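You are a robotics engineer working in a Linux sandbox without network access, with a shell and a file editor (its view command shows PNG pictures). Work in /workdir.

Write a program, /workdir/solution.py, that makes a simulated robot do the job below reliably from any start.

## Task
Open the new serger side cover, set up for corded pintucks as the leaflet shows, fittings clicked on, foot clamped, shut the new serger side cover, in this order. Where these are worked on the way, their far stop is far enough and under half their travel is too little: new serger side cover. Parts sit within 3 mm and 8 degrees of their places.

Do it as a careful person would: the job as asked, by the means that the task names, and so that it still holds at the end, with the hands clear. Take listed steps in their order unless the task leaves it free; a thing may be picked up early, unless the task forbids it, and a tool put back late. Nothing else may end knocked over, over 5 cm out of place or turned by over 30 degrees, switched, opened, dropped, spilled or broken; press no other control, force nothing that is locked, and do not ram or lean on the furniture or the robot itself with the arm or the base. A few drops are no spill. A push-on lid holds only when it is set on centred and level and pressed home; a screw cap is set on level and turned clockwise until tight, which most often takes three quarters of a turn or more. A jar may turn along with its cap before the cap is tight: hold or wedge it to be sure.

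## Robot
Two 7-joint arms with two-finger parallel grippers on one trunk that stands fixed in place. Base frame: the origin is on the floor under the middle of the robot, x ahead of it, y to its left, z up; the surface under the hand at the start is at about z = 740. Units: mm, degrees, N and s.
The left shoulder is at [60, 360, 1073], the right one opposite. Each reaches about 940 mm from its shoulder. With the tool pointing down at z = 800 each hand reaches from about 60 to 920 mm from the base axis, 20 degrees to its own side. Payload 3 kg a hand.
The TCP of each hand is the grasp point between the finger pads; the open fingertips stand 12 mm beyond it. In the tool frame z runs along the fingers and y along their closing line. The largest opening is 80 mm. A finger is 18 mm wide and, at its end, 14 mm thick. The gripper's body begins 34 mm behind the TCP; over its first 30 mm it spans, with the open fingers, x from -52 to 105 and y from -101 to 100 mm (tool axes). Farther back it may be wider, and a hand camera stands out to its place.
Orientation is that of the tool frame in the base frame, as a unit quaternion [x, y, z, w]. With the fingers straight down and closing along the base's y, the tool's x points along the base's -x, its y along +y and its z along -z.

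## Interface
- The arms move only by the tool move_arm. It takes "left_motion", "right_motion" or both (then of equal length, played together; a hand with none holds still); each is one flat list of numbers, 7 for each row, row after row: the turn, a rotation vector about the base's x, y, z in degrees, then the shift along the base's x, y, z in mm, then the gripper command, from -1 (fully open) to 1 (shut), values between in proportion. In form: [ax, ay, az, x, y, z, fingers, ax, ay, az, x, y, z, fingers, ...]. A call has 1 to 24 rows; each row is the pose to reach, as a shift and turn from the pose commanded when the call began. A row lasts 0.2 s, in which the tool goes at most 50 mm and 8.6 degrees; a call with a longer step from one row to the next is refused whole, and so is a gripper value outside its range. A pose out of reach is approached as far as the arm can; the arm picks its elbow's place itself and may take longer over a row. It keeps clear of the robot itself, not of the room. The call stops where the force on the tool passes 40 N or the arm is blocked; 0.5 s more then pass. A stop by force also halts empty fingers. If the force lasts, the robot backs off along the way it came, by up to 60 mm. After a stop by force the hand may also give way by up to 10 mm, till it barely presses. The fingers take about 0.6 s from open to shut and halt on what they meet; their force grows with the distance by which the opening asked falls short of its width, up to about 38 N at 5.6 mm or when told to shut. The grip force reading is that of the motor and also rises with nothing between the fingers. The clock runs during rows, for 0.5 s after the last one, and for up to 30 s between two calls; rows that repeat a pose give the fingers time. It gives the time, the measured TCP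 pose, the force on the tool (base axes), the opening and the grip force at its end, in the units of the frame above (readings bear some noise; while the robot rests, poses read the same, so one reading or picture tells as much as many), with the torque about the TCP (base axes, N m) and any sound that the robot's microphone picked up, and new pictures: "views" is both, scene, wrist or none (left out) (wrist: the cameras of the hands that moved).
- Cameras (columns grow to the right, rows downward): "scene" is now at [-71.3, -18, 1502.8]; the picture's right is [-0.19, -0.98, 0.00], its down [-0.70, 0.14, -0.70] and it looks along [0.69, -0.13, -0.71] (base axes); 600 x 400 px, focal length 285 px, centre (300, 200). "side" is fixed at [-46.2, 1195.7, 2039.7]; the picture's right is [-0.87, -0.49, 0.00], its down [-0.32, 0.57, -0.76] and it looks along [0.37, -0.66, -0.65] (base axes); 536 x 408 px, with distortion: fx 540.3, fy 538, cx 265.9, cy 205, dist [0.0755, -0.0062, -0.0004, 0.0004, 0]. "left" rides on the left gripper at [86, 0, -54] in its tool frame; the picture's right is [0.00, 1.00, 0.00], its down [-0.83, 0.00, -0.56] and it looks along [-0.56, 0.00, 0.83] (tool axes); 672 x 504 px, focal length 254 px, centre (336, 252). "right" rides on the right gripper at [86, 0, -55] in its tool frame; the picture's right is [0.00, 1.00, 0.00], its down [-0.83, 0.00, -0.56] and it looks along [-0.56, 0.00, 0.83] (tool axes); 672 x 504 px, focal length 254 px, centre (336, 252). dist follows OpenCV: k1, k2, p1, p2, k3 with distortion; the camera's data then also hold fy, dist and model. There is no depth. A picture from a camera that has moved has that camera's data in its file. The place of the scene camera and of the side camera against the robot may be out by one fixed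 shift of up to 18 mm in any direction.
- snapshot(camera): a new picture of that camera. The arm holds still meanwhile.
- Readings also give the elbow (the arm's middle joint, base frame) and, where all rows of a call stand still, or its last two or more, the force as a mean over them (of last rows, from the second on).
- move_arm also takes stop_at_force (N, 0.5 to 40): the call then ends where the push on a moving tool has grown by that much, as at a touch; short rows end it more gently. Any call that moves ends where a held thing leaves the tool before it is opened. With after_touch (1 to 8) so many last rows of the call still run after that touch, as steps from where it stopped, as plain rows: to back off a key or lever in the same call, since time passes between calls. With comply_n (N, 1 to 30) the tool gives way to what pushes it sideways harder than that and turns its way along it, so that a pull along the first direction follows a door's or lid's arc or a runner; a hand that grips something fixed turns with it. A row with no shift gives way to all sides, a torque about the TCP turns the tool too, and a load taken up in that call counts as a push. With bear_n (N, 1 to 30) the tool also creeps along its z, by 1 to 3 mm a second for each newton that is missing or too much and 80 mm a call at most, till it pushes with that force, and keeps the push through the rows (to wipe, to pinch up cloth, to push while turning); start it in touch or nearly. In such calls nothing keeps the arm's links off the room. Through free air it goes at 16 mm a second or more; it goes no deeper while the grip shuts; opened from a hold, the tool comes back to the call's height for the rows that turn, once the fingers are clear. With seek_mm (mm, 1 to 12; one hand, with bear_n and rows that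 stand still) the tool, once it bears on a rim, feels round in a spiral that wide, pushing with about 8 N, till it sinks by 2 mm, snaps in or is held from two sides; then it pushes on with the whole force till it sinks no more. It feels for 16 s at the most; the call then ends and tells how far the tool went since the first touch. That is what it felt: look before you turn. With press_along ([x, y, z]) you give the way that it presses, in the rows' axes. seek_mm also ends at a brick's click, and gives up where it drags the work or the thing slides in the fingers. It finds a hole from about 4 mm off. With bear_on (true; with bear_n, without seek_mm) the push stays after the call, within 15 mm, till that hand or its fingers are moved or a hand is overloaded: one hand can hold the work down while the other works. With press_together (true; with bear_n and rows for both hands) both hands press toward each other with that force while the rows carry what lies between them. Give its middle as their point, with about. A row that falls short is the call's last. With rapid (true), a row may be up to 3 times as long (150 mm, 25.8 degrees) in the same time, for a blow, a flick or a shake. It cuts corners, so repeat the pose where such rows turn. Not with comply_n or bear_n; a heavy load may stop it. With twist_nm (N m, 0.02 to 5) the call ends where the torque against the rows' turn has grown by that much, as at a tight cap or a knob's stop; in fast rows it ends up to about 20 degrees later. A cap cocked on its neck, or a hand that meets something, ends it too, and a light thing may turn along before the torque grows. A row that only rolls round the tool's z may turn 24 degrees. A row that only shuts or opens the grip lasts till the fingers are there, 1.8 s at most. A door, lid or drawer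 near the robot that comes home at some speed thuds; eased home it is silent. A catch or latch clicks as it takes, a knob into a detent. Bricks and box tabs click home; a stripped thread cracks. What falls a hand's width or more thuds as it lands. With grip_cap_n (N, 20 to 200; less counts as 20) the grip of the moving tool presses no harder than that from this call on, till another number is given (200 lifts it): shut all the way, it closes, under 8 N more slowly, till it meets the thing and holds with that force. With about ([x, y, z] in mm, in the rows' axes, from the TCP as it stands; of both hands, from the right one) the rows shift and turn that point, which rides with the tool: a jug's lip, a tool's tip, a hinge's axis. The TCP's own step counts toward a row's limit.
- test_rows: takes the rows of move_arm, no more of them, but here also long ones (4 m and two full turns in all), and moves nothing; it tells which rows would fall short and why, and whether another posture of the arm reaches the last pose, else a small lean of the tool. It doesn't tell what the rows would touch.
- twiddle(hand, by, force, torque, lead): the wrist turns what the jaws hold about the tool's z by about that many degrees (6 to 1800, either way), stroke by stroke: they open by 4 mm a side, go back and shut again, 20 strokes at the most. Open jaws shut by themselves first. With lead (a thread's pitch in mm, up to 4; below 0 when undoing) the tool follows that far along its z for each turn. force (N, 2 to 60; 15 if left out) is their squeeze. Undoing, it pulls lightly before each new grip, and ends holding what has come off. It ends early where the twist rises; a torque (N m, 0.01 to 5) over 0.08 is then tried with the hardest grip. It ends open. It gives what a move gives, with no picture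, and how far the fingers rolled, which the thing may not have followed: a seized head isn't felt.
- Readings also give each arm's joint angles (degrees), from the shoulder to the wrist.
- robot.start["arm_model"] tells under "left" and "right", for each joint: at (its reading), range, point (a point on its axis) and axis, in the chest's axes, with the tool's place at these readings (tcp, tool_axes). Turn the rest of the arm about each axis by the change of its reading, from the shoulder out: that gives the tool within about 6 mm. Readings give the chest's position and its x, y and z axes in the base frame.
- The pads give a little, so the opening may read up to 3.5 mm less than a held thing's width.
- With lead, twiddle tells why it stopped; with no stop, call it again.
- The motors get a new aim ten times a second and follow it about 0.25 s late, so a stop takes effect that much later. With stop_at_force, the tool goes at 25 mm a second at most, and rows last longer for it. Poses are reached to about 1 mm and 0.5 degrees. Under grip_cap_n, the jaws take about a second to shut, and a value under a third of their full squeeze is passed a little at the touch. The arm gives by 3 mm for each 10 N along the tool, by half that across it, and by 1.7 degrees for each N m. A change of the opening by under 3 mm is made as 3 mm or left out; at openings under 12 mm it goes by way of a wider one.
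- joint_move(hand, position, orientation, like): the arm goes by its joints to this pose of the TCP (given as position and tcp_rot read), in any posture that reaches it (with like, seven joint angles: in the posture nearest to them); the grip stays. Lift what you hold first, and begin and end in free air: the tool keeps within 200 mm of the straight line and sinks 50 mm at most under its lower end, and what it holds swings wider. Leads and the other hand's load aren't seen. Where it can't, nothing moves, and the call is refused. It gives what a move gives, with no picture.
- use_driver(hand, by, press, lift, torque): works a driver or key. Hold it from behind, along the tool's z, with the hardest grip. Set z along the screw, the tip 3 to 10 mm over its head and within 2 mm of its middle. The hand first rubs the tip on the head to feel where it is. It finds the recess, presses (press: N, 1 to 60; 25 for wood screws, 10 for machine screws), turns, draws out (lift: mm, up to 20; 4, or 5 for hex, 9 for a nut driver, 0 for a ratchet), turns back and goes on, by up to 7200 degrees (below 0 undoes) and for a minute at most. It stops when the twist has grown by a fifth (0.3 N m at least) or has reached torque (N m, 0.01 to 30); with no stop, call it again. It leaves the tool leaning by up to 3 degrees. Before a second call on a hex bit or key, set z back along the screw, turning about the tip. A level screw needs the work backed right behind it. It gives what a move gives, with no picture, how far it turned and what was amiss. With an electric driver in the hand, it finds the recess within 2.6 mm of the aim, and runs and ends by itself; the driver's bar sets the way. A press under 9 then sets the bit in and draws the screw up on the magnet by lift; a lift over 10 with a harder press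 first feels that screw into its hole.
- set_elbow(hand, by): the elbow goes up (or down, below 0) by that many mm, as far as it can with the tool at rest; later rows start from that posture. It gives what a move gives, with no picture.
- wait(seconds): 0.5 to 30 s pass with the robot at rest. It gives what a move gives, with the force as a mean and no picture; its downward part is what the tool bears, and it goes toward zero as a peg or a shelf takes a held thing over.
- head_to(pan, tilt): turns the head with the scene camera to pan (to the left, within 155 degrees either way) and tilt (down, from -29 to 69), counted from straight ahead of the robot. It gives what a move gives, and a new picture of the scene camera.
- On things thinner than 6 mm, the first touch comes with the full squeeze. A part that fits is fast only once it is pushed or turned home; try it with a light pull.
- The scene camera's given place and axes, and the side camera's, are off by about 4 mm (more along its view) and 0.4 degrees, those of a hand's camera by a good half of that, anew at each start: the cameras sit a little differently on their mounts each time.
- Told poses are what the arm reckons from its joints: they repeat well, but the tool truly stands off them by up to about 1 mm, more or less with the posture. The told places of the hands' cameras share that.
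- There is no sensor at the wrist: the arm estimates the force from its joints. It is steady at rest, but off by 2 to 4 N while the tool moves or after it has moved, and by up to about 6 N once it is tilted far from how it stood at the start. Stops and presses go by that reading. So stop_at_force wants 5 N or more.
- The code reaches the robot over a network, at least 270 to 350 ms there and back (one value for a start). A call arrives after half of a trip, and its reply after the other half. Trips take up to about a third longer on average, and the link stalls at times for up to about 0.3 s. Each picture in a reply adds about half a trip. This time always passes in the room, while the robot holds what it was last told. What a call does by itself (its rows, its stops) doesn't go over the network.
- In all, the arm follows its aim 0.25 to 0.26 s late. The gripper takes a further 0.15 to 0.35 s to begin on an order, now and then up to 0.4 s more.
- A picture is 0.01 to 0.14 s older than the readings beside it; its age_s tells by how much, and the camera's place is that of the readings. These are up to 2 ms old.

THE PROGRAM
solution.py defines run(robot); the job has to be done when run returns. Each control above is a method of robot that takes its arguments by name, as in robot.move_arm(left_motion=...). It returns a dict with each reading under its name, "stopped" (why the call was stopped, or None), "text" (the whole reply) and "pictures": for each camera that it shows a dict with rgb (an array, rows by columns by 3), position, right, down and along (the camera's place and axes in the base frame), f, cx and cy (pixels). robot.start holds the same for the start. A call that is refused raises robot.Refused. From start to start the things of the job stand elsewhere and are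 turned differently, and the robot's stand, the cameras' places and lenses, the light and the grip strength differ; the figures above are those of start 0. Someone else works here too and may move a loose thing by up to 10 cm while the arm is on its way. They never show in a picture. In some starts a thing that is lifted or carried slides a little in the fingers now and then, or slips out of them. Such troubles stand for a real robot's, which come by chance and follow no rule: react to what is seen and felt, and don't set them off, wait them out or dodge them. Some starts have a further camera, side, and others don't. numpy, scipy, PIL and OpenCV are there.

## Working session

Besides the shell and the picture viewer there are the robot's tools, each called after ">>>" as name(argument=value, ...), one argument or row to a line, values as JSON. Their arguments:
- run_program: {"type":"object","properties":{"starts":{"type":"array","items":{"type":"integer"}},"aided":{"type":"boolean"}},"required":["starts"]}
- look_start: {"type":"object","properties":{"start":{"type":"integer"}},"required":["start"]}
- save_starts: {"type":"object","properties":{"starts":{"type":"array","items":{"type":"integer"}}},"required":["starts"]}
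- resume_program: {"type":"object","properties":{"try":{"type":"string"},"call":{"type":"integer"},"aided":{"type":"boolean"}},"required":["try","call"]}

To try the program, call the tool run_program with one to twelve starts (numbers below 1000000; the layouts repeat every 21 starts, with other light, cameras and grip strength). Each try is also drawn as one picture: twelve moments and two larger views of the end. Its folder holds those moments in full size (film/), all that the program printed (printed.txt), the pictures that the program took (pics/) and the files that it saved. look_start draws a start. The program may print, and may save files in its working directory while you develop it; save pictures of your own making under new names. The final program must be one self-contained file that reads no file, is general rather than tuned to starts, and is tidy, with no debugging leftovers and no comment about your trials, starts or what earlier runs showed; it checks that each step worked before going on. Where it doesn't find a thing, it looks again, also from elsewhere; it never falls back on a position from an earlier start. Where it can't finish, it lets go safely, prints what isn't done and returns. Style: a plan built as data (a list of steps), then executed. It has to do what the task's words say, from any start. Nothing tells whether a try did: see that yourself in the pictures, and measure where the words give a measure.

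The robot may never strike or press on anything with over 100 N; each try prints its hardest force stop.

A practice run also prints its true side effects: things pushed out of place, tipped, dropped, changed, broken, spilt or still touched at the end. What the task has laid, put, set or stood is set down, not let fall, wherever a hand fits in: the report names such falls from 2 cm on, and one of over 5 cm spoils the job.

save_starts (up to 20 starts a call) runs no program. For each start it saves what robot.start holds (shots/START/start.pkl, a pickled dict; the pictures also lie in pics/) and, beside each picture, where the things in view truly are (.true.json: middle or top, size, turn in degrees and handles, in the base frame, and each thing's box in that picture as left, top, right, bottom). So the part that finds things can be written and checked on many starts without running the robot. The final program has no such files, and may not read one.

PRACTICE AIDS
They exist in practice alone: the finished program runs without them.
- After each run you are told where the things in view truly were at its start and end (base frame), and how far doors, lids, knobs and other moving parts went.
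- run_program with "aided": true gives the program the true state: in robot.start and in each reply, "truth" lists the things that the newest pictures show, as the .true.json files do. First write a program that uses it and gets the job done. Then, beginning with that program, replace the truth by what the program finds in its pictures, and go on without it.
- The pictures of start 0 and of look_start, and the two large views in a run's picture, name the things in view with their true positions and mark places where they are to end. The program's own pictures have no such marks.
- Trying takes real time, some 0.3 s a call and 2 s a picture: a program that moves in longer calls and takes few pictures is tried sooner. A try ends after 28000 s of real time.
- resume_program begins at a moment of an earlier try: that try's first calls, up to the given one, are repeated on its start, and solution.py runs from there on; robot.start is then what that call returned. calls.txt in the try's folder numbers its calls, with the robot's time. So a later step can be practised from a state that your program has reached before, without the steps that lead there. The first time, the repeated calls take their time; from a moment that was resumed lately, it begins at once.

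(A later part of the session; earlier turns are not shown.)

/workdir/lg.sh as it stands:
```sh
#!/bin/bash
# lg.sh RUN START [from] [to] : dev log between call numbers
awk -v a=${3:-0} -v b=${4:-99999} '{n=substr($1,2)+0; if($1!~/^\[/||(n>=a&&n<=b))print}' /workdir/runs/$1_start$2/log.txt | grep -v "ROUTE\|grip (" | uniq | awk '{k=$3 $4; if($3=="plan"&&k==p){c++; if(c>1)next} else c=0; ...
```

>>> run_program(
  starts=[2,0,1,3,10,14,16],
)

```text
start 2: the program ran to its end; ended at 1206 s after 545 calls; force stops 1, the hardest at 40 N; side effects: none; picture: runs/044_start2/film.png
truly, at the start (base frame, mm): new serger side cover middle [529.0, 81.0, 809.0], turned to -0.0 degrees (shut 0.0, open 55.0); corded tuck foot middle [741.0, 295.0, 764.0], turned -105.0 degrees; cone holder middle [636.0, -295.0, 762.0], turned -71.0 degrees; serger cone middle [708.0, -381.0, 796.0], turned -90.0 degrees; cone holder middle [631.0, -380.0, 762.0], turned -81.0 degrees; serger cone middle [715.0, -494.0, 796.0], turned -101.0 degrees; cone holder middle [558.0, -476.0, 762.0], turned -114.0 degrees; serger cone middle [822.0, -224.0, 796.0], turned -102.0 degrees; cord reel middle [535.0, -242.0, 758.0], turned -83.0 degrees; pintuck guide middle [732.0, 244.0, 763.0], turned -105.0 degrees; reel cap middle [440.0, -235.0, 746.0], turned -88.0 degrees; thread bar middle [927.0, -356.0, 840.0], turned -154.0 degrees; new serger presser foot lever middle [541.0, 148.0, 912.0], turned to 0.0 degrees (shut 0.0, open 50.0); new serger speed slider middle [576.0, 0.0, 959.0], slid to 0.0 (shut 0.0, open 20.0); new serger presser bar middle [600.0, 57.0, 898.0], slid to 0.0 (shut 0.0, open 7.0); new serger hem selector middle [621.0, -132.0, 964.0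], slid to -0.0 (shut 0.0, open 14.0)
truly, at the end (base frame, mm): new serger side cover middle [529.0, 81.0, 809.0], turned to 0.0 degrees (shut 0.0, open 55.0); corded tuck foot middle [563.0, 44.0, 859.0], turned -70.0 degrees; cone holder middle [775.0, -3.0, 971.0], turned 94.0 degrees; serger cone middle [775.0, -2.0, 1009.0], turned 130.0 degrees; cone holder middle [800.0, -70.0, 971.0], turned -147.0 degrees; serger cone middle [801.0, -70.0, 1009.0], turned -96.0 degrees; cone holder middle [822.0, -143.0, 971.0], turned 31.0 degrees; serger cone middle [822.0, -144.0, 1009.0], turned -117.0 degrees; cord reel middle [735.0, -179.0, 967.0], turned 82.0 degrees; pintuck guide middle [520.0, 32.0, 856.0], turned -71.0 degrees; reel cap middle [735.0, -180.0, 991.0], turned -58.0 degrees; thread bar middle [736.0, -72.0, 1198.0], turned -70.0 degrees
truly, parts that move: new serger side cover turns from 0 (shut) to 55 (open) degrees: -0 at the start, -0 to 55 on the way, 0 at the end; new serger presser foot lever turns from 0 (shut) to 50 (open) degrees: 0 at the start, 0 to 50 on the way, 50 at the end; new serger speed slider slides from 0 (shut) to 20 (open) mm: 0 at the start, 0 to 0 on the way, 0 at the end; new serger presser bar slides from 0 (shut) to 7 (open) mm: 0 at the start, 0 to 6.5 on the way, 6.5 at the end; new serger hem selector slides from 0 (shut) to 14 (open) mm: -0 at the start, -0 to -0 on the way, -0 at the end; new serger stitch length dial turns from 0 (shut) to 180 (open) degrees: 90 at the start, 90 to 90 on the way, 90 at the end; new serger needle bar slides from 0 (shut) to 14 (open) mm: -0 at the start, -0 to -0 on the way, -0 at the end; new serger threading door turns from 0 (shut) to 85 (open) degrees: -0 at the start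, -0 to -0 on the way, -0 at the end
[73] trouble: lay the guide ready on the bed: no hand can bring the guide to its place
[81] trouble: lay the guide ready on the bed: no hand can bring the guide to its place
[89] trouble: lay the guide ready on the bed: no hand can bring the guide to its place
[418] trouble: put the cord reel on the front pin: something is in the way to the reel
[428] trouble: put the cord reel on the front pin: something is in the way to the reel
[439] trouble: put the cord reel on the front pin: something is in the way to the reel
calls 545 cpu 222

start 0: the program ran to its end; ended at 1063 s after 498 calls; force stops 0; side effects: none; picture: runs/044_start0/film.png
truly, at the start (base frame, mm): new serger side cover middle [479.0, 31.0, 809.0], turned to -0.0 degrees (shut 0.0, open 55.0); corded tuck foot middle [593.0, 250.0, 764.0], turned -81.0 degrees; cone holder middle [605.0, -250.0, 762.0], turned -110.0 degrees; serger cone middle [760.0, -444.0, 796.0], turned -95.0 degrees; cone holder middle [587.0, -406.0, 762.0], turned -95.0 degrees; serger cone middle [675.0, -543.0, 796.0], turned -88.0 degrees; cone holder middle [547.0, -521.0, 762.0], turned -95.0 degrees; serger cone middle [663.0, -399.0, 796.0], turned -106.0 degrees; cord reel middle [394.0, -301.0, 758.0], turned -106.0 degrees; pintuck guide middle [605.0, 200.0, 763.0], turned -81.0 degrees; reel cap middle [512.0, -310.0, 746.0], turned -103.0 degrees; thread bar middle [830.0, -279.0, 840.0], turned -177.0 degrees; new serger stitch length dial middle [622.0, -233.0, 962.0], turned to 90.0 degrees (shut 0.0, open 180.0); new serger hem selector middle [571.0, -182.0, 964.0], slid to -0.0 (shut 0.0, open 14.0); new serger presser foot lever middle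 [491.0, 98.0, 912.0], turned to 0.0 degrees (shut 0.0, open 50.0); new serger speed slider middle [526.0, -50.0, 959.0], slid to 0.0 (shut 0.0, open 20.0)
truly, at the end (base frame, mm): new serger side cover middle [479.0, 31.0, 809.0], turned to -0.0 degrees (shut 0.0, open 55.0); corded tuck foot middle [514.0, -7.0, 859.0], turned -70.0 degrees; cone holder middle [771.0, -194.0, 971.0], turned -80.0 degrees; serger cone middle [726.0, -54.0, 1009.0], turned -85.0 degrees; cone holder middle [725.0, -53.0, 971.0], turned 110.0 degrees; serger cone middle [750.0, -121.0, 1009.0], turned -68.0 degrees; cone holder middle [750.0, -120.0, 971.0], turned 108.0 degrees; serger cone middle [772.0, -195.0, 1009.0], turned -66.0 degrees; cord reel middle [686.0, -231.0, 967.0], turned 90.0 degrees; pintuck guide middle [470.0, -18.0, 856.0], turned -70.0 degrees; reel cap middle [685.0, -230.0, 991.0], turned -78.0 degrees; thread bar middle [686.0, -122.0, 1198.0], turned -70.0 degrees; new serger stitch length dial middle [622.0, -233.0, 962.0], turned to 90.0 degrees (shut 0.0, open 180.0); new serger hem selector middle [571.0, -182.0, 964.0], slid to -0.0 (shut 0.0, open 14.0)
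truly, parts that move: new serger side cover turns from 0 (shut) to 55 (open) degrees: -0 at the start, -0 to 55 on the way, -0 at the end; new serger stitch length dial turns from 0 (shut) to 180 (open) degrees: 90 at the start, 90 to 90 on the way, 90 at the end; new serger hem selector slides from 0 (shut) to 14 (open) mm: -0 at the start, -0 to -0 on the way, -0 at the end; new serger presser foot lever turns from 0 (shut) to 50 (open) degrees: 0 at the start, 0 to 50 on the way, 50 at the end; new serger speed slider slides from 0 (shut) to 20 (open) mm: 0 at the start, 0 to 0 on the way, 0 at the end; new serger threading door turns from 0 (shut) to 85 (open) degrees: -0 at the start, -0 to -0 on the way, -0 at the end; new serger needle bar slides from 0 (shut) to 14 (open) mm: -0 at the start, -0 to -0 on the way, -0 at the end; new serger presser bar slides from 0 (shut) to 7 (open) mm: 0 at the start, 0 to 6.6 on the way, 6.6 at the end
[451] trouble: turn the bar's long arm to the left: the bar wasn't seen as expected
calls 498 cpu 95

start 1: the program ran to its end; ended at 995 s after 475 calls; force stops 0; side effects: none; picture: runs/044_start1/film.png
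truly, at the start (base frame, mm): new serger side cover middle [479.0, 31.0, 809.0], turned to -0.0 degrees (shut 0.0, open 55.0); corded tuck foot middle [540.0, 351.0, 764.0], turned -122.0 degrees; cone holder middle [505.0, -313.0, 762.0], turned -121.0 degrees; serger cone middle [785.0, -312.0, 796.0], turned -88.0 degrees; cone holder middle [658.0, -373.0, 762.0], turned -93.0 degrees; serger cone middle [746.0, -524.0, 796.0], turned -126.0 degrees; cone holder middle [514.0, -512.0, 762.0], turned -77.0 degrees; serger cone middle [545.0, -224.0, 796.0], turned -102.0 degrees; cord reel middle [395.0, -276.0, 758.0], turned -111.0 degrees; pintuck guide middle [517.0, 305.0, 763.0], turned -122.0 degrees; reel cap middle [590.0, -345.0, 746.0], turned -56.0 degrees; thread bar middle [972.0, -294.0, 840.0], turned -154.0 degrees; new serger hem selector middle [571.0, -182.0, 964.0], slid to -0.0 (shut 0.0, open 14.0); new serger stitch length dial middle [622.0, -233.0, 962.0], turned to 90.0 degrees (shut 0.0, open 180.0); new serger presser foot lever middle [491.0, 98.0, 912.0], turned to 0.0 degrees (shut 0.0, open 50.0); new serger speed slider middle [526.0, -50.0, 959.0], slid to 0.0 (shut 0.0, open 20.0)
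truly, at the end (base frame, mm): new serger side cover middle [479.0, 31.0, 809.0], turned to 0.0 degrees (shut 0.0, open 55.0); corded tuck foot middle [514.0, -7.0, 859.0], turned -68.0 degrees; cone holder middle [725.0, -53.0, 971.0], turned 84.0 degrees; serger cone middle [725.0, -53.0, 1009.0], turned -143.0 degrees; cone holder middle [771.0, -194.0, 971.0], turned -23.0 degrees; serger cone middle [750.0, -120.0, 1009.0], turned -108.0 degrees; cone holder middle [750.0, -120.0, 971.0], turned 127.0 degrees; serger cone middle [771.0, -193.0, 1009.0], turned -77.0 degrees; cord reel middle [685.0, -230.0, 967.0], turned 63.0 degrees; pintuck guide middle [470.0, -18.0, 856.0], turned -70.0 degrees; reel cap middle [685.0, -230.0, 991.0], turned -25.0 degrees; thread bar middle [686.0, -123.0, 1198.0], turned -69.0 degrees; new serger stitch length dial middle [622.0, -233.0, 962.0], turned to 90.0 degrees (shut 0.0, open 180.0); new serger hem selector middle [571.0, -182.0, 964.0], slid to -0.0 (shut 0.0, open 14.0)
truly, parts that move: new serger side cover turns from 0 (shut) to 55 (open) degrees: -0 at the start, -0 to 55 on the way, 0 at the end; new serger hem selector slides from 0 (shut) to 14 (open) mm: -0 at the start, -0 to -0 on the way, -0 at the end; new serger stitch length dial turns from 0 (shut) to 180 (open) degrees: 90 at the start, 90 to 90 on the way, 90 at the end; new serger presser foot lever turns from 0 (shut) to 50 (open) degrees: 0 at the start, 0 to 50 on the way, 50 at the end; new serger speed slider slides from 0 (shut) to 20 (open) mm: 0 at the start, 0 to 0 on the way, 0 at the end; new serger threading door turns from 0 (shut) to 85 (open) degrees: -0 at the start, -0 to -0 on the way, -0 at the end; new serger needle bar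 slides from 0 (shut) to 14 (open) mm: -0 at the start, -0 to -0 on the way, -0 at the end; new serger presser bar slides from 0 (shut) to 7 (open) mm: 0 at the start, 0 to 6.6 on the way, 6.5 at the end
[358] trouble: put the cord reel on the front pin: something is in the way to the reel
calls 475 cpu 102

start 3: the program ran to its end; ended at 140 s after 56 calls; force stops 0; side effects: tuck foot is still touched; picture: runs/044_start3/film.png
truly, at the start (base frame, mm): new serger side cover middle [429.0, 81.0, 809.0], turned to -0.0 degrees (shut 0.0, open 55.0); corded tuck foot middle [478.0, 272.0, 764.0], turned -122.0 degrees; cone holder middle [499.0, -298.0, 762.0], turned -96.0 degrees; serger cone middle [642.0, -386.0, 796.0], turned -89.0 degrees; cone holder middle [561.0, -380.0, 762.0], turned -75.0 degrees; serger cone middle [734.0, -401.0, 796.0], turned -70.0 degrees; cone holder middle [445.0, -494.0, 762.0], turned -65.0 degrees; serger cone middle [618.0, -256.0, 796.0], turned -93.0 degrees; cord reel middle [509.0, -195.0, 758.0], turned -55.0 degrees; pintuck guide middle [455.0, 227.0, 763.0], turned -122.0 degrees; reel cap middle [459.0, -369.0, 746.0], turned -85.0 degrees; thread bar middle [840.0, -259.0, 840.0], turned -148.0 degrees; new serger stitch length dial middle [572.0, -183.0, 962.0], turned to 90.0 degrees (shut 0.0, open 180.0); new serger hem selector middle [521.0, -132.0, 964.0], slid to -0.0 (shut 0.0, open 14.0); new serger presser foot lever middle [441.0, 148.0, 912.0], turned to 0.0 degrees (shut 0.0, open 50.0); new serger presser bar middle [500.0, 57.0, 898.0], slid to 0.0 (shut 0.0, open 7.0)
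truly, at the end (base frame, mm): new serger side cover middle [429.0, 81.0, 809.0], turned to -0.0 degrees (shut 0.0, open 55.0); corded tuck foot middle [479.0, 272.0, 808.0], turned -121.0 degrees; cone holder middle [499.0, -298.0, 762.0], turned -96.0 degrees; serger cone middle [642.0, -386.0, 796.0], turned -89.0 degrees; cone holder middle [561.0, -380.0, 762.0], turned -75.0 degrees; serger cone middle [734.0, -401.0, 796.0], turned -70.0 degrees; cone holder middle [445.0, -494.0, 762.0], turned -65.0 degrees; serger cone middle [618.0, -256.0, 796.0], turned -93.0 degrees; cord reel middle [509.0, -195.0, 758.0], turned -55.0 degrees; pintuck guide middle [455.0, 227.0, 763.0], turned -122.0 degrees; reel cap middle [459.0, -369.0, 746.0], turned -85.0 degrees; thread bar middle [840.0, -259.0, 840.0], turned -148.0 degrees; attachment rest middle [463.0, 249.0, 750.0], turned -122.0 degrees; new serger presser foot lever middle [441.0, 148.0, 912.0], turned to 0.0 degrees (shut 0.0, open 50.0); new serger foot release button middle [515.0, 63.0, 882.0], slid to -0.0 (shut 0.0, open 3.0); new serger presser bar middle [500.0, 57.0, 898.0], slid to 0.0 (shut 0.0, open 7.0)
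truly, parts that move: new serger side cover turns from 0 (shut) to 55 (open) degrees: -0 at the start, -0 to -0 on the way, -0 at the end; new serger stitch length dial turns from 0 (shut) to 180 (open) degrees: 90 at the start, 90 to 90 on the way, 90 at the end; new serger hem selector slides from 0 (shut) to 14 (open) mm: -0 at the start, -0 to -0 on the way, -0 at the end; new serger presser foot lever turns from 0 (shut) to 50 (open) degrees: 0 at the start, 0 to 0 on the way, 0 at the end; new serger presser bar slides from 0 (shut) to 7 (open) mm: 0 at the start, 0 to 0 on the way, 0 at the end; new serger speed slider slides from 0 (shut) to 20 (open) mm: 0 at the start, 0 to 0 on the way, 0 at the end; new serger threading door turns from 0 (shut) to 85 (open) degrees: -0 at the start, -0 to -0 on the way, -0 at the end; new serger needle bar slides from 0 (shut) to 14 (open) mm: -0 at the start, -0 to -0 on the way, -0 at the end
[56] trouble: lay the foot ready on the needle plate: the right hand finds no way
[56] trouble: lay the foot ready on the needle plate: the right hand finds no way
[56] trouble: lay the foot ready on the needle plate: the right hand finds no way
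[56] trouble: lay the foot ready on the needle plate: the right hand finds no way
[56] trouble: lay the foot ready on the needle plate: the right hand finds no way
[56] trouble: lay the foot ready on the needle plate: the right hand finds no way
[56] trouble: lay the foot ready on the needle plate: the right hand finds no way
[56] trouble: lay the foot ready on the needle plate: the right hand finds no way
[56] not done: lay the foot ready on the needle plate; lay the guide ready on the bed; open the side cover; slide the foot under the presser bar; clamp the foot with the lever; try the foot with a light pull; click the guide into its pocket; put a cone holder on the middle pin; put a cone holder on the left pin; put a cone holder on the right pin; put the yellow cone on the middle pin; put the orange cone on the left pin; put the blue cone on the right pin; put the cord reel on the front pin; click the cap on over the reel; stand the thread bar in the mast; turn the bar's long arm to the left; click the bar home; shut the side cover; take the hands clear
calls 56 cpu 68

start 10: the program ran to its end; ended at 993 s after 484 calls; force stops 1, the hardest at 40 N; side effects: none; picture: runs/044_start10/film.png
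truly, at the start (base frame, mm): new serger side cover middle [429.0, -19.0, 809.0], turned to -0.0 degrees (shut 0.0, open 55.0); corded tuck foot middle [540.0, 329.0, 764.0], turned -96.0 degrees; cone holder middle [531.0, -390.0, 762.0], turned -81.0 degrees; serger cone middle [626.0, -479.0, 796.0], turned -94.0 degrees; cone holder middle [450.0, -387.0, 762.0], turned -82.0 degrees; serger cone middle [717.0, -535.0, 796.0], turned -70.0 degrees; cone holder middle [538.0, -595.0, 762.0], turned -86.0 degrees; serger cone middle [652.0, -399.0, 796.0], turned -103.0 degrees; cord reel middle [505.0, -307.0, 758.0], turned -118.0 degrees; pintuck guide middle [539.0, 278.0, 763.0], turned -96.0 degrees; reel cap middle [455.0, -501.0, 746.0], turned -96.0 degrees; thread bar middle [887.0, -411.0, 840.0], turned 154.0 degrees; new serger hem selector middle [521.0, -232.0, 964.0], slid to -0.0 (shut 0.0, open 14.0); new serger stitch length dial middle [572.0, -283.0, 962.0], turned to 90.0 degrees (shut 0.0, open 180.0); new serger speed slider middle [476.0, -100.0, 959.0], slid to 0.0 (shut 0.0, open 20.0); new serger threading door middle [524.0, -231.0, 850.0], turned to -0.0 degrees (shut 0.0, open 85.0)
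truly, at the end (base frame, mm): new serger side cover middle [429.0, -19.0, 809.0], turned to 0.0 degrees (shut 0.0, open 55.0); corded tuck foot middle [464.0, -57.0, 859.0], turned -70.0 degrees; cone holder middle [676.0, -103.0, 971.0], turned 144.0 degrees; serger cone middle [676.0, -105.0, 1009.0], turned -94.0 degrees; cone holder middle [722.0, -244.0, 971.0], turned -7.0 degrees; serger cone middle [700.0, -172.0, 1009.0], turned -35.0 degrees; cone holder middle [700.0, -171.0, 971.0], turned 59.0 degrees; serger cone middle [722.0, -246.0, 1009.0], turned -67.0 degrees; cord reel middle [636.0, -280.0, 967.0], turned -28.0 degrees; pintuck guide middle [420.0, -68.0, 856.0], turned -70.0 degrees; reel cap middle [636.0, -280.0, 991.0], turned -67.0 degrees; thread bar middle [637.0, -172.0, 1198.0], turned -71.0 degrees; new serger stitch length dial middle [572.0, -283.0, 962.0], turned to 90.0 degrees (shut 0.0, open 180.0); new serger hem selector middle [521.0, -232.0, 964.0], slid to -0.0 (shut 0.0, open 14.0)
truly, parts that move: new serger side cover turns from 0 (shut) to 55 (open) degrees: -0 at the start, -0 to 55 on the way, 0 at the end; new serger hem selector slides from 0 (shut) to 14 (open) mm: -0 at the start, -0 to -0 on the way, -0 at the end; new serger stitch length dial turns from 0 (shut) to 180 (open) degrees: 90 at the start, 90 to 90 on the way, 90 at the end; new serger speed slider slides from 0 (shut) to 20 (open) mm: 0 at the start, 0 to 0 on the way, 0 at the end; new serger threading door turns from 0 (shut) to 85 (open) degrees: -0 at the start, -0 to -0 on the way, -0 at the end; new serger presser foot lever turns from 0 (shut) to 50 (open) degrees: 0 at the start, 0 to 50 on the way, 50 at the end; new serger presser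 bar slides from 0 (shut) to 7 (open) mm: 0 at the start, 0 to 6.6 on the way, 6.5 at the end; new serger needle bar slides from 0 (shut) to 14 (open) mm: -0 at the start, -0 to -0 on the way, -0 at the end
calls 484 cpu 94

start 14: the program ran to its end; ended at 1142 s after 549 calls; force stops 0; side effects: none; picture: runs/044_start14/film.png
truly, at the start (base frame, mm): new serger side cover middle [479.0, 131.0, 809.0], turned to -0.0 degrees (shut 0.0, open 55.0); corded tuck foot middle [504.0, 335.0, 764.0], turned -58.0 degrees; cone holder middle [652.0, -219.0, 762.0], turned -115.0 degrees; serger cone middle [764.0, -317.0, 796.0], turned -73.0 degrees; cone holder middle [569.0, -318.0, 762.0], turned -97.0 degrees; serger cone middle [672.0, -326.0, 796.0], turned -91.0 degrees; cone holder middle [554.0, -395.0, 762.0], turned -93.0 degrees; serger cone middle [536.0, -124.0, 796.0], turned -79.0 degrees; cord reel middle [403.0, -207.0, 758.0], turned -93.0 degrees; pintuck guide middle [535.0, 294.0, 763.0], turned -58.0 degrees; reel cap middle [508.0, -225.0, 746.0], turned -88.0 degrees; thread bar middle [928.0, -217.0, 840.0], turned -177.0 degrees; new serger stitch length dial middle [622.0, -133.0, 962.0], turned to 90.0 degrees (shut 0.0, open 180.0); new serger hem selector middle [571.0, -82.0, 964.0], slid to -0.0 (shut 0.0, open 14.0); new serger presser foot lever middle [491.0, 198.0, 912.0], turned to 0.0 degrees (shut 0.0, open 50.0); new serger speed slider middle [526.0, 50.0, 959.0], slid to 0.0 (shut 0.0, open 20.0)
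truly, at the end (base frame, mm): new serger side cover middle [479.0, 131.0, 809.0], turned to 0.0 degrees (shut 0.0, open 55.0); corded tuck foot middle [513.0, 94.0, 859.0], turned -69.0 degrees; cone holder middle [771.0, -93.0, 971.0], turned -49.0 degrees; serger cone middle [725.0, 48.0, 1009.0], turned -68.0 degrees; cone holder middle [750.0, -20.0, 971.0], turned -156.0 degrees; serger cone middle [750.0, -20.0, 1009.0], turned -119.0 degrees; cone holder middle [725.0, 48.0, 971.0], turned 92.0 degrees; serger cone middle [771.0, -93.0, 1009.0], turned -59.0 degrees; cord reel middle [685.0, -129.0, 967.0], turned 99.0 degrees; pintuck guide middle [470.0, 82.0, 856.0], turned -71.0 degrees; reel cap middle [686.0, -130.0, 991.0], turned -58.0 degrees; thread bar middle [687.0, -22.0, 1198.0], turned -71.0 degrees; new serger presser foot lever middle [496.0, 200.0, 900.0], turned to 50.0 degrees (shut 0.0, open 50.0)
truly, parts that move: new serger side cover turns from 0 (shut) to 55 (open) degrees: -0 at the start, -0 to 55 on the way, 0 at the end; new serger stitch length dial turns from 0 (shut) to 180 (open) degrees: 90 at the start, 90 to 90 on the way, 90 at the end; new serger hem selector slides from 0 (shut) to 14 (open) mm: -0 at the start, -0 to -0 on the way, -0 at the end; new serger presser foot lever turns from 0 (shut) to 50 (open) degrees: 0 at the start, 0 to 50 on the way, 50 at the end; new serger speed slider slides from 0 (shut) to 20 (open) mm: 0 at the start, 0 to 0 on the way, 0 at the end; new serger presser bar slides from 0 (shut) to 7 (open) mm: 0 at the start, 0 to 6.6 on the way, 6.5 at the end; new serger needle bar slides from 0 (shut) to 14 (open) mm: -0 at the start, -0 to -0 on the way, -0 at the end; new serger looper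 cover turns from 0 (shut) to 80 (open) degrees: 0 at the start, 0 to 0 on the way, 0 at the end
[312] trouble: put the yellow cone on the middle pin: what was gripped has slipped out of the fingers
calls 549 cpu 130

start 16: the program ran to its end; ended at 790 s after 385 calls; force stops 0; side effects: none; picture: runs/044_start16/film.png
truly, at the start (base frame, mm): new serger side cover middle [429.0, 81.0, 809.0], turned to -0.0 degrees (shut 0.0, open 55.0); corded tuck foot middle [563.0, 285.0, 764.0], turned -112.0 degrees; cone holder middle [457.0, -294.0, 762.0], turned -116.0 degrees; serger cone middle [723.0, -334.0, 796.0], turned -114.0 degrees; cone holder middle [544.0, -376.0, 762.0], turned -85.0 degrees; serger cone middle [658.0, -426.0, 796.0], turned -72.0 degrees; cone holder middle [496.0, -467.0, 762.0], turned -83.0 degrees; serger cone middle [628.0, -276.0, 796.0], turned -74.0 degrees; cord reel middle [481.0, -178.0, 758.0], turned -111.0 degrees; pintuck guide middle [548.0, 236.0, 763.0], turned -112.0 degrees; reel cap middle [351.0, -335.0, 746.0], turned -88.0 degrees; thread bar middle [913.0, -206.0, 840.0], turned -153.0 degrees; new serger stitch length dial middle [572.0, -183.0, 962.0], turned to 90.0 degrees (shut 0.0, open 180.0); new serger hem selector middle [521.0, -132.0, 964.0], slid to -0.0 (shut 0.0, open 14.0); new serger presser foot lever middle [441.0, 148.0, 912.0], turned to 0.0 degrees (shut 0.0, open 50.0); new serger speed slider middle [476.0, 0.0, 959.0], slid to 0.0 (shut 0.0, open 20.0)
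truly, at the end (base frame, mm): new serger side cover middle [411.0, 129.0, 806.0], turned to 55.0 degrees (shut 0.0, open 55.0); corded tuck foot middle [464.0, 43.0, 859.0], turned -69.0 degrees; cone holder middle [675.0, -3.0, 971.0], turned 89.0 degrees; serger cone middle [843.0, -165.0, 763.0], turned -67.0 degrees; cone holder middle [721.0, -144.0, 971.0], turned -10.0 degrees; serger cone middle [700.0, -71.0, 1009.0], turned -53.0 degrees; cone holder middle [700.0, -70.0, 971.0], turned 123.0 degrees; serger cone middle [628.0, -276.0, 796.0], turned -74.0 degrees; cord reel middle [481.0, -178.0, 758.0], turned -111.0 degrees; pintuck guide middle [420.0, 32.0, 856.0], turned -70.0 degrees; reel cap middle [351.0, -335.0, 746.0], turned -88.0 degrees; thread bar middle [913.0, -206.0, 840.0], turned -153.0 degrees; new serger presser foot lever middle [446.0, 150.0, 900.0], turned to 50.0 degrees (shut 0.0, open 50.0); new serger stitch length dial middle [572.0, -183.0, 962.0], turned to 90.0 degrees (shut 0.0, open 180.0); new serger hem selector middle [521.0, -132.0, 964.0], slid to -0.0 (shut 0.0, open 14.0)
truly, parts that move: new serger side cover turns from 0 (shut) to 55 (open) degrees: -0 at the start, -0 to 55 on the way, 55 at the end; new serger stitch length dial turns from 0 (shut) to 180 (open) degrees: 90 at the start, 90 to 90 on the way, 90 at the end; new serger hem selector slides from 0 (shut) to 14 (open) mm: -0 at the start, -0 to -0 on the way, -0 at the end; new serger presser foot lever turns from 0 (shut) to 50 (open) degrees: 0 at the start, 0 to 50 on the way, 50 at the end; new serger speed slider slides from 0 (shut) to 20 (open) mm: 0 at the start, 0 to 0 on the way, 0 at the end; new serger threading door turns from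 0 (shut) to 85 (open) degrees: -0 at the start, -0 to -0 on the way, -0 at the end; new serger presser bar slides from 0 (shut) to 7 (open) mm: 0 at the start, 0 to 6.6 on the way, 6.6 at the end; new serger needle bar slides from 0 (shut) to 14 (open) mm: -0 at the start, -0 to -0 on the way, -0 at the end
[325] trouble: put the orange cone on the left pin: what was gripped has slipped out of the fingers
[385] trouble: put the orange cone on the left pin: no hand can bring the orange cone to its place
[385] trouble: put the orange cone on the left pin: no hand can bring the orange cone to its place
[385] trouble: put the orange cone on the left pin: no hand can bring the orange cone to its place
[385] trouble: put the orange cone on the left pin: no hand can bring the orange cone to its place
[385] trouble: put the orange cone on the left pin: no hand can bring the orange cone to its place
[385] trouble: put the orange cone on the left pin: no hand can bring the orange cone to its place
[385] trouble: put the orange cone on the left pin: no hand can bring the orange cone to its place
[385] not done: put the orange cone on the left pin; put the blue cone on the right pin; put the cord reel on the front pin; click the cap on over the reel; stand the thread bar in the mast; turn the bar's long arm to the left; click the bar home; shut the side cover; take the hands clear
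calls 385 cpu 259
```

```bash
cd /workdir && N=30 ./lg.sh 044 3 29 60 | tail -22; echo; N=60 ./lg.sh 044 2 55 100 | cut -c1-170; echo; N=30 ./lg.sh 044 2 405 450
```

```text
[31 t57]   find holder 1 True [-114.3, -404.6, 740.0] yaw -20.0 lean 0 1.4s
[31 t57]   find holder 2 True [-231.9, -570.4, 740.0] yaw -20.0 lean 0 1.2s
[31 t57]   find holder 3 True [-83.7, -502.3, 740.0] yaw -20.0 lean 0 1.3s
[31 t57]   find orange cone True [-8.7, -534.9, 740.0] yaw -20.0 lean 0 0.6s
[31 t57]   find yellow cone True [73.8, -581.0, 740.0] yaw -20.0 lean 0 0.7s
[31 t57]   find blue cone True [13.0, -404.7, 740.0] yaw -20.0 lean 0 0.6s
[31 t57] ##### done: look the table over
[33 t91]   plan left [92.1, 121.8, 841.0] az -10 tilt 0 None 0.0s [1.0, -38.0, -3.0, 128.0, -2.0, 90.0, -1.0]
[36 t96]   look left [71.1, 105.6, 841.2] az -55 tilt -0 gap 80.0
[41 t106]   look left [79.3, 169.6, 841.2] az 80 tilt -0 gap 80.0
[41 t106]   measure spot foot True [61.9, 138.9, 760.0] yaw -141.7 lean 0 by [-0.0, -0.2, 0.0] [0.98, 0.8]
[41 t106]   move foot right tilt 35 35 az -32 20 room 8 7 [0.0, 0.0, 45.0] bed [-64.0, -70.4, 855.0] yaw -90.0 lean 0 offset 0.0 [0.0, 0.0, 0.0] 0s
[49 t126]   look right [57.5, 143.9, 923.1] az -32 tilt 35 gap 29.8
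[51 t130]   look right [57.5, 144.3, 828.3] az -32 tilt 35 gap 29.8
[51 t130]   measure approach foot True [62.4, 138.6, 760.0] yaw -141.5 lean 0 by [0.5, -0.1, 0.0] [0.9]
[51 t130]   measure approach foot True [62.1, 138.9, 760.0] yaw -141.6 lean 0 by [-0.4, 0.1, 0.0] [0.94, 0.87]
[54 t137]   touch short 0.3 [57.7, 144.1, 773.0]
[55 t138]   HOLD foot 17.9
[56 t140]   plan right [-70.4, -70.4, 881.5] az 20 tilt 35 None 1.6s [77.0, 63.0, -21.0, 64.0, -19.0, 61.0, 107.0]
[56 t140] ##### trouble: lay the foot ready on the needle plate: the right hand finds no way
[56 t140]   plan right [-106.9, -160.1, 894.6] az 60 tilt 35 None 2.0s [77.0, 63.0, -21.0, 64.0, -19.0, 61.0, 107.0]
[56 t140] ##### trouble: lay the foot ready on the needle plate: the right hand finds no way

[57 t145]   carried 113 top 1161
[60 t150]   call move_arm left [-70.5, -71.1, 870.2] F [-0.1, -1.5, 2.1] gap 17.9 [] stopped in row 8 (left hand): the force on the tool changed by as much as was asked; 
[60 t150]   touch short 4.6 [-70.5, -71.1, 870.2]
[60 t150]   set_down height 0.5
[63 t155]   look left [-70.8, -70.8, 924.6] az 19 tilt 35 gap 30.0
[63 t155]   measure follow_up foot True [-62.9, -70.8, 855.0] yaw -90.9 lean 0 by [1.1, 0.0, 0.0] [0.94]
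[63 t155] ##### done: lay the foot ready on the needle plate
[69 t167]   look left [226.7, 42.8, 836.2] az -10 tilt -0 gap 80.1
[73 t175]   look left [162.6, 51.9, 836.3] az -145 tilt 0 gap 80.1
[73 t175]   measure spot guide True [196.7, 60.3, 756.0] yaw -124.9 lean 0 by [0.3, -0.2, 0.0] [0.98, 0.99]
[73 t175] ##### trouble: lay the guide ready on the bed: no hand can bring the guide to its place
[77 t188]   look left [227.2, 43.3, 837.0] az -10 tilt 0 gap 80.1
[81 t197]   look left [163.2, 51.4, 836.6] az -145 tilt 0 gap 80.1
[81 t197]   measure spot guide True [196.9, 60.4, 756.0] yaw -124.9 lean 0 by [0.2, 0.1, 0.0] [0.98, 1.0]
[81 t197] ##### trouble: lay the guide ready on the bed: no hand can bring the guide to its place
[85 t210]   look left [227.3, 43.0, 836.3] az -10 tilt 0 gap 80.1
[89 t218]   look left [163.1, 51.1, 836.8] az -145 tilt -0 gap 80.1
[89 t218]   measure spot guide True [196.7, 60.4, 756.0] yaw -125.1 lean 0 by [-0.3, -0.1, 0.0] [0.97, 1.0]
[89 t218] ##### trouble: lay the guide ready on the bed: no hand can bring the guide to its place
[93 t232]   look left [226.8, 42.8, 836.5] az -10 tilt 0 gap 80.1
[97 t240]   look left [163.4, 51.2, 836.8] az -145 tilt 0 gap 80.1
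[97 t240]   measure spot guide True [196.6, 60.4, 756.0] yaw -124.9 lean 0 by [-0.0, -0.0, 0.0] [1.0, 1.0]
[97 t240]   move guide left tilt 40 40 az -105 -22 room 3 12 [0.0, 0.0, 45.0] bed [-116.0, -118.0, 855.0] yaw -42.0 lean 0 offset 0.0 [0.0, 0.0, 0.0] 6s

[409 t920]   look right [-154.9, -326.9, 924.1] az 125 tilt -60 gap 54.3
[411 t923]   look right [-154.8, -327.1, 829.0] az 125 tilt -60 gap 54.3
[411 t923]   measure approach reel True [-154.4, -328.6, 740.0] yaw 104.9 lean 0 by [-0.5, 0.3, 0.0] [1.0]
[411 t923]   measure approach reel True [-154.3, -328.6, 740.0] yaw 104.9 lean 0 by [0.0, 0.1, 0.0] [1.0, 0.99]
[414 t927]   call move_arm right [-155.1, -326.2, 817.9] F [3.1, 1.2, 0.4] gap 54.3 [] stopped in row 4 (right hand): the force on the tool changed by as much as was asked; the  
[415 t928]   call move_arm right [-154.8, -326.5, 815.1] F [1.9, -1.1, 3.3] gap 54.3 [] stopped in row 3 (right hand): the force on the tool changed by as much as was asked; the  
[416 t930]   call move_arm right [-155.3, -328.0, 812.0] F [3.9, 0.2, 1.8] gap 54.3 [] stopped in row 2 (right hand): the force on the tool changed by as much as was asked; the  
[416 t930]   touch short 38.3 [-155.3, -328.0, 812.0]
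[418 t932] ##### trouble: put the cord reel on the front pin: something is in the way to the reel
[418 t932]   move reel right tilt -60 -60 az 125 -70 room 12 6 [0.0, 0.0, 160.0] pin 3 [54.7, -339.8, 949.0] yaw -90.0 lean 0 offset 0.0 [0.0, 0.0, 0.0] 12s
[420 t948]   look right [-155.2, -326.0, 924.0] az 125 tilt -60 gap 54.3
[422 t951]   look right [-155.7, -326.4, 828.7] az 125 tilt -60 gap 54.3
[422 t951]   measure approach reel True [-154.5, -328.5, 740.0] yaw 104.9 lean 0 by [-0.2, -0.0, 0.0] [1.0]
[422 t951]   measure approach reel True [-154.5, -328.5, 740.0] yaw 104.9 lean 0 by [0.0, 0.0, 0.0] [1.0, 1.0]
[425 t955]   call move_arm right [-155.6, -325.8, 815.7] F [2.5, 1.0, 0.5] gap 54.3 [] stopped in row 4 (right hand): the force on the tool changed by as much as was asked; the  
[426 t956]   call move_arm right [-155.8, -325.3, 815.9] F [2.8, 1.4, 2.2] gap 54.3 [] stopped in row 2 (right hand): the force on the tool changed by as much as was asked; the  
[426 t956]   touch short 42.1 [-155.8, -325.3, 815.9]
[428 t959] ##### trouble: put the cord reel on the front pin: something is in the way to the reel
[428 t959]   move reel right tilt -60 -60 az 125 -70 room 12 6 [0.0, 0.0, 160.0] pin 3 [54.7, -339.8, 949.0] yaw -90.0 lean 0 offset 0.0 [0.0, 0.0, 0.0] 12s
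[430 t974]   look right [-155.7, -326.1, 923.0] az 125 tilt -60 gap 54.3
[432 t976]   look right [-155.1, -325.8, 828.5] az 125 tilt -60 gap 54.3
[432 t976]   measure approach reel True [-154.4, -328.4, 740.0] yaw 104.9 lean 0 by [0.1, 0.1, 0.0] [1.0]
[432 t976]   measure approach reel True [-154.4, -328.4, 740.0] yaw 104.9 lean 0 by [-0.0, 0.0, 0.0] [1.0, 1.0]
[435 t981]   call move_arm right [-154.9, -325.6, 818.8] F [4.1, 1.8, -0.1] gap 54.3 [] stopped in row 4 (right hand): the force on the tool changed by as much as was asked; the  
[436 t982]   call move_arm right [-154.3, -325.7, 816.0] F [3.4, 1.7, 1.9] gap 54.3 [] stopped in row 2 (right hand): the force on the tool changed by as much as was asked; the  
[437 t984]   call move_arm right [-154.1, -326.0, 815.6] F [2.0, 1.5, 1.5] gap 54.3 [] stopped in row 2 (right hand): the force on the tool changed by as much as was asked; the  
[437 t984]   touch short 41.8 [-154.1, -326.0, 815.6]
[439 t986] ##### trouble: put the cord reel on the front pin: something is in the way to the reel
[439 t986]   move reel right tilt -60 -60 az 125 -70 room 12 9 [0.0, 0.0, 160.0] pin 3 [54.7, -339.8, 949.0] yaw -90.0 lean 0 offset 0.0 [0.0, 0.0, 0.0] 12s
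[441 t1001]   look right [-155.4, -325.9, 929.9] az 125 tilt -60 gap 54.3
```

```bash
cd /workdir && N=60 ./lg.sh 044 16 310 386; echo; N=50 ./lg.sh 044 14 300 375
```

```text
[310 t629]   call move_arm right [153.5, -258.6, 1038.2] F [-0.5, 2.2, -0.5] gap 40.2 [] stopped in row 18 (right hand): the force on the tool changed by as much as was asked; the 
[310 t629]   touch short 3.1 [153.5, -258.6, 1038.2]
[310 t629]   set_down height 0.1
[313 t634]   look right [153.1, -258.3, 1092.6] az 75 tilt 0 gap 51.4
[313 t634]   measure follow_up yellow cone True [153.1, -258.4, 953.0] yaw 55.0 lean 0 by [-0.0, 0.4, 0.0] [0.97]
[313 t634] ##### done: put the yellow cone on the middle pin
[313 t634]   move orange cone right tilt 0 0 az 40 55 room 12 12 [0.0, 0.0, 160.0] pin 0 [153.0, -186.7, 953.0] yaw 35.0 lean 0 offset 0.0 [0.0, 0.0, 0.0] 0s
[317 t642]   look right [85.1, -514.0, 974.8] az 40 tilt 0 gap 51.4
[319 t645]   look right [85.4, -514.1, 880.4] az 40 tilt 0 gap 51.4
[319 t645]   measure approach orange cone True [85.5, -514.1, 740.0] yaw 20.0 lean 0 by [-0.2, -0.2, 0.0] [0.97]
[319 t645]   measure approach orange cone True [85.3, -514.2, 740.0] yaw 20.0 lean 0 by [-0.1, -0.1, 0.0] [0.89, 0.98]
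[322 t651]   touch short 0.9 [85.5, -513.7, 824.3]
[323 t653]   HOLD orange cone 40.9
[325 t659]   REFUSED what was gripped has slipped out of the fingers [744.0, -196.0, 1118.0] [7.0, 28.0, 9.0, 72.0, -4.0, 79.0, -30.0] [714.0, -115.0, 1199.0] [16.0, 31.0, 7.0, 56.
[325 t659] ##### trouble: put the orange cone on the left pin: what was gripped has slipped out of the fingers
[330 t668]   look left [36.5, 209.6, 1219.4] az -10 tilt 8 gap 80.1
[333 t673]   look left [-93.0, 1.7, 1199.4] az 15 tilt 22 gap 80.1
[336 t678]   look left [180.8, 50.6, 1219.6] az 20 tilt -20 gap 80.1
[339 t684]   look left [252.7, 248.0, 1200.1] az -60 tilt 10 gap 80.1
[341 t689]   look left [261.8, 96.1, 1200.0] az -105 tilt -8 gap 80.1
[346 t698]   look right [-230.0, -522.4, 1220.3] az 5 tilt 8 gap 79.4
[348 t701]   look right [-187.9, -260.7, 1200.0] az -5 tilt 22 gap 79.4
[351 t708]   look right [9.2, -535.0, 1220.0] az -30 tilt -20 gap 79.4
[353 t711]   look right [-211.5, -848.2, 1200.3] az -20 tilt 10 gap 79.4
[356 t716]   look right [-110.6, -747.6, 1200.3] az 60 tilt 10 gap 79.4
[358 t719]   look right [6.1, -661.8, 1200.5] az 105 tilt -8 gap 79.4
[358 t719]   measure search reel True [-89.3, -285.3, 740.0] yaw -20.0 lean 0 by [0.1, -0.0, 0.0] [0.53, 0.92, 0.0, 0.0, 0.02, 0.9, 0.9, 0.89, 0.73, 0.75]
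[358 t719]   measure search cap True [-265.8, -387.2, 740.0] yaw -20.0 lean 0 by [0.0, -0.2, 0.0] [0.0, 0.0, 1.0, 0.87, 0.94, 1.0]
[358 t719]   measure search bar True [267.1, -469.8, 750.2] yaw 7.1 lean 0 by [-0.1, 0.1, -0.0] [0.48, 0.57, 0.86, 0.76, 0.83, 0.58, 0.94, 0.78, 0.69]
[358 t719]   measure search blue cone True [14.8, -427.0, 740.0] yaw -20.0 lean 0 by [-0.5, 0.9, 0.0] [0.0, 0.62, 0.0, 0.0, 0.1, 0.79, 0.63, 0.91, 0.84, 0.74]
[358 t719]   candidates orange cone 11 ['[197.1, -396.9, 770.0] yaw 179.3 lean 96'] 9s
[358 t719]   plan right [237.4, -369.0, 884.0] az 145 tilt 0 None 0.0s [-22.0, 16.0, 14.0, 80.0, -11.0, 82.0, -112.0]
[358 t719]   plan right [223.0, -391.5, 884.0] az 190 tilt 0 None 0.0s [-22.0, 16.0, 14.0, 80.0, -11.0, 82.0, -112.0]
[360 t736]   plan left [179.0, -352.3, 850.4] az -190 tilt -30 None 0.0s [2.0, -38.0, -3.0, 128.0, -2.0, 91.0, -1.0]
[360 t736]   plan left [155.2, -338.5, 898.0] az -190 tilt -30 None 0.0s [2.0, -38.0, -3.0, 128.0, -2.0, 91.0, -1.0]
[360 t736]   candidates orange cone 0 [] 0s
[360 t736]   find orange cone False [197.1, -396.9, 770.0] yaw 179.3 lean 96 0.0s
[360 t736]   plan right [185.4, -397.4, 870.7] az 10 tilt 0 None 0.0s [-31.0, -37.0, 11.0, 126.0, 7.0, 90.0, -22.0]
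[360 t736]   plan right [179.7, -371.2, 870.7] az 55 tilt 0 None 0.0s [-31.0, -37.0, 11.0, 126.0, 7.0, 90.0, -22.0]
[363 t742]   look right [135.4, -480.4, 836.9] az -80 tilt -30 gap 79.4
[363 t742]   candidates orange cone 1 [] 1s
[363 t742]   find orange cone False None 1.5s
[363 t742]   plan right [144.5, -391.1, 860.7] az 10 tilt 0 None 0.0s [-4.0, 48.0, 6.0, 83.0, 30.0, 59.0, 62.0]
[363 t742]   plan right [138.7, -364.9, 860.7] az 55 tilt 0 None 0.0s [-4.0, 48.0, 6.0, 83.0, 30.0, 59.0, 62.0]
[365 t746]   look right [94.7, -474.6, 827.0] az -80 tilt -30 gap 79.4
[365 t746]   candidates orange cone 1 [] 1s
[365 t746]   find orange cone False None 1.0s
[365 t746]   plan right [231.1, -235.5, 860.7] az 100 tilt 0 None 0.0s [-6.0, 42.0, 6.0, 95.0, 32.0, 54.0, 58.0]
[365 t746]   plan right [245.1, -298.7, 860.7] az -35 tilt 0 None 0.0s [-6.0, 42.0, 6.0, 95.0, 32.0, 54.0, 58.0]
[368 t754]   plan left [194.7, -252.5, 860.7] az -190 tilt 0 None 0.0s [2.0, -38.0, -3.0, 128.0, -2.0, 91.0, -1.0]
[368 t754]   plan left [217.2, -241.0, 862.0] az -55 tilt 30 None 0.0s [2.0, -38.0, -3.0, 128.0, -2.0, 91.0, -1.0]
[372 t762]   look left [270.3, -191.3, 827.0] az 80 tilt -30 gap 80.1
[372 t762]   candidates orange cone 1 ['[200.4, -395.1, 769.1] yaw 173.8 lean 98'] 1s
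[372 t762]   find orange cone True [200.4, -395.1, 769.1] yaw 173.8 lean 98 1.0s
[374 t768]   plan right [240.5, -369.7, 881.7] az 145 tilt 0 None 0.0s [-15.0, -36.0, 0.0, 126.0, 0.0, 90.0, -15.0]
[374 t768]   plan right [226.1, -392.3, 881.7] az 190 tilt 0 None 0.0s [-15.0, -36.0, 0.0, 126.0, 0.0, 90.0, -15.0]
[380 t780]   look right [226.0, -392.5, 937.5] az 190 tilt 0 gap 79.4
[380 t780]   plan right [203.9, -388.3, 930.7] az 10 tilt 30 None 0.0s [-18.0, 82.0, 88.0, 53.0, -82.0, 93.0, -154.0]
[380 t780]   plan right [213.4, -431.3, 930.7] az 55 tilt 30 None 0.0s [-18.0, 82.0, 88.0, 53.0, -82.0, 93.0, -154.0]
[385 t790]   plan left [154.9, -337.3, 791.1] az -190 tilt -60 None 0.0s [-3.0, -38.0, -0.0, 128.0, -0.0, 90.0, -3.0]

[300 t623]   look right [147.9, -335.7, 1037.1] az 120 tilt 10 gap 39.2
[300 t623]   measure follow_up holder 3 True [147.7, -335.0, 949.0] yaw 100.0 lean 0 by [0.0, 0.0, 0.0] [0.81]
[300 t623] ##### done: put a cone holder on the right pin
[300 t623]   move yellow cone right tilt 50 50 az 55 -55 room 12 10 [0.0, 0.0, 160.0] pin 1 [153.0, -258.8, 953.0] yaw -75.0 lean 0 offset 0.0 [0.0, 0.0, 0.0] 2s
[305 t634]   look right [-26.5, -519.7, 977.7] az 55 tilt 50 gap 51.2
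[307 t637]   look right [-26.3, -519.2, 882.7] az 55 tilt 50 gap 51.2
[307 t637]   measure approach yellow cone True [-25.4, -520.0, 740.0] yaw 34.9 lean 0 by [-0.2, -2.1, 0.0] [0.95]
[307 t637]   measure approach yellow cone True [-25.0, -519.6, 740.0] yaw 34.9 lean 0 by [0.3, 0.5, 0.0] [0.96]
[309 t641]   touch short 1.1 [-26.4, -521.8, 827.1]
[310 t644]   HOLD yellow cone 40.4
[312 t651]   REFUSED what was gripped has slipped out of the fingers [548.0, -360.0, 1168.0] [-9.0, -16.0, -2.0, 125.0, 32.0, 70.0, -58.0] [548.0, -359.0, 1168.0] [-9.0, -16.0, -1.
[312 t651] ##### trouble: put the yellow cone on the middle pin: what was gripped has slipped out of the fingers
[316 t658]   look left [-26.9, 179.0, 1219.5] az -10 tilt 8 gap 80.0
[319 t662]   look left [-156.1, -29.0, 1199.6] az 15 tilt 22 gap 80.0
[322 t668]   look left [116.9, 19.9, 1219.5] az 20 tilt -20 gap 80.0
[325 t673]   look left [189.5, 217.1, 1199.6] az -60 tilt 10 gap 80.0
[327 t676]   look left [197.8, 64.8, 1199.6] az -105 tilt -8 gap 80.0
[332 t685]   look right [-295.7, -553.0, 1219.9] az 5 tilt 8 gap 80.0
[335 t690]   look right [-253.2, -291.9, 1199.7] az -5 tilt 22 gap 80.0
[338 t696]   look right [-55.3, -566.6, 1219.6] az -30 tilt -20 gap 80.0
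[340 t700]   look right [-276.9, -879.5, 1200.2] az -20 tilt 10 gap 80.0
[343 t705]   look right [-175.6, -778.4, 1200.0] az 60 tilt 10 gap 80.0
[345 t710]   look right [-59.2, -692.9, 1200.3] az 105 tilt -8 gap 80.0
[345 t710]   measure search reel True [-237.8, -314.9, 740.0] yaw -20.1 lean 0 by [-0.1, -0.2, 0.0] [0.9, 0.88, 0.55, 0.16, 0.92, 0.88, 0.89, 0.78, 0.79]
[345 t710]   measure search cap True [-144.5, -367.8, 740.0] yaw -20.1 lean 0 by [0.2, -0.2, 0.0] [0.96, 1.0, 0.85, 0.0, 0.0, 1.0, 1.0, 0.93, 0.92, 0.95]
[345 t710]   measure search bar True [211.9, -498.8, 750.1] yaw -17.1 lean 0 by [0.0, -0.1, 0.1] [0.38, 0.41, 0.84, 0.59, 0.69, 0.68, 0.87, 0.71, 0.81]
[345 t710]   measure search orange cone True [64.6, -541.8, 740.0] yaw -20.1 lean 0 by [-0.6, -0.4, 0.0] [0.07, 0.96, 0.48, 0.08, 0.3, 0.93, 0.84, 0.75, 0.96, 0.95, 0.78]
[345 t710]   measure search blue cone True [-82.6, -282.5, 740.0] yaw -20.1 lean 0 by [0.0, 0.1, 0.0] [0.42, 0.85, 0.42, 0.0, 0.03, 0.97, 0.95, 0.83, 0.89, 0.85]
[345 t710]   candidates yellow cone 11 ['[-215.7, -501.4, 740.0] yaw -20.1 lean 0'] 7s
[348 t725]   look right [-181.0, -507.3, 921.6] az 10 tilt -0 gap 80.0
[352 t734]   look right [-249.6, -494.8, 921.8] az 190 tilt -0 gap 80.0
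[352 t734]   measure spot yellow cone True [-215.1, -501.2, 740.0] yaw -20.1 lean 0 by [0.5, 0.5, 0.0] [0.88, 0.88]
[352 t734]   move yellow cone left tilt -20 -20 az 110 95 room 12 12 [0.0, 0.0, 160.0] pin 1 [153.0, -258.8, 953.0] yaw 75.0 lean 0 offset 0.0 [0.0, 0.0, 0.0] 1s
[361 t753]   look left [-215.2, -499.9, 977.1] az 110 tilt -20 gap 51.0
[363 t756]   look left [-215.1, -499.9, 882.1] az 110 tilt -20 gap 51.0
[363 t756]   measure approach yellow cone True [-214.9, -500.4, 740.0] yaw 89.9 lean 0 by [-0.1, 0.8, 0.0] [0.84]
[363 t756]   measure approach yellow cone True [-214.9, -500.3, 740.0] yaw 89.9 lean 0 by [-0.0, 0.1, 0.0] [0.88, 0.84]
[366 t762]   touch short 0.7 [-215.4, -499.3, 827.8]
[367 t764]   HOLD yellow cone 39.8
[373 t783]   carried 155 top 1264
[374 t785]   look left [153.2, -257.9, 1107.3] az 95 tilt -20 gap 39.8
```

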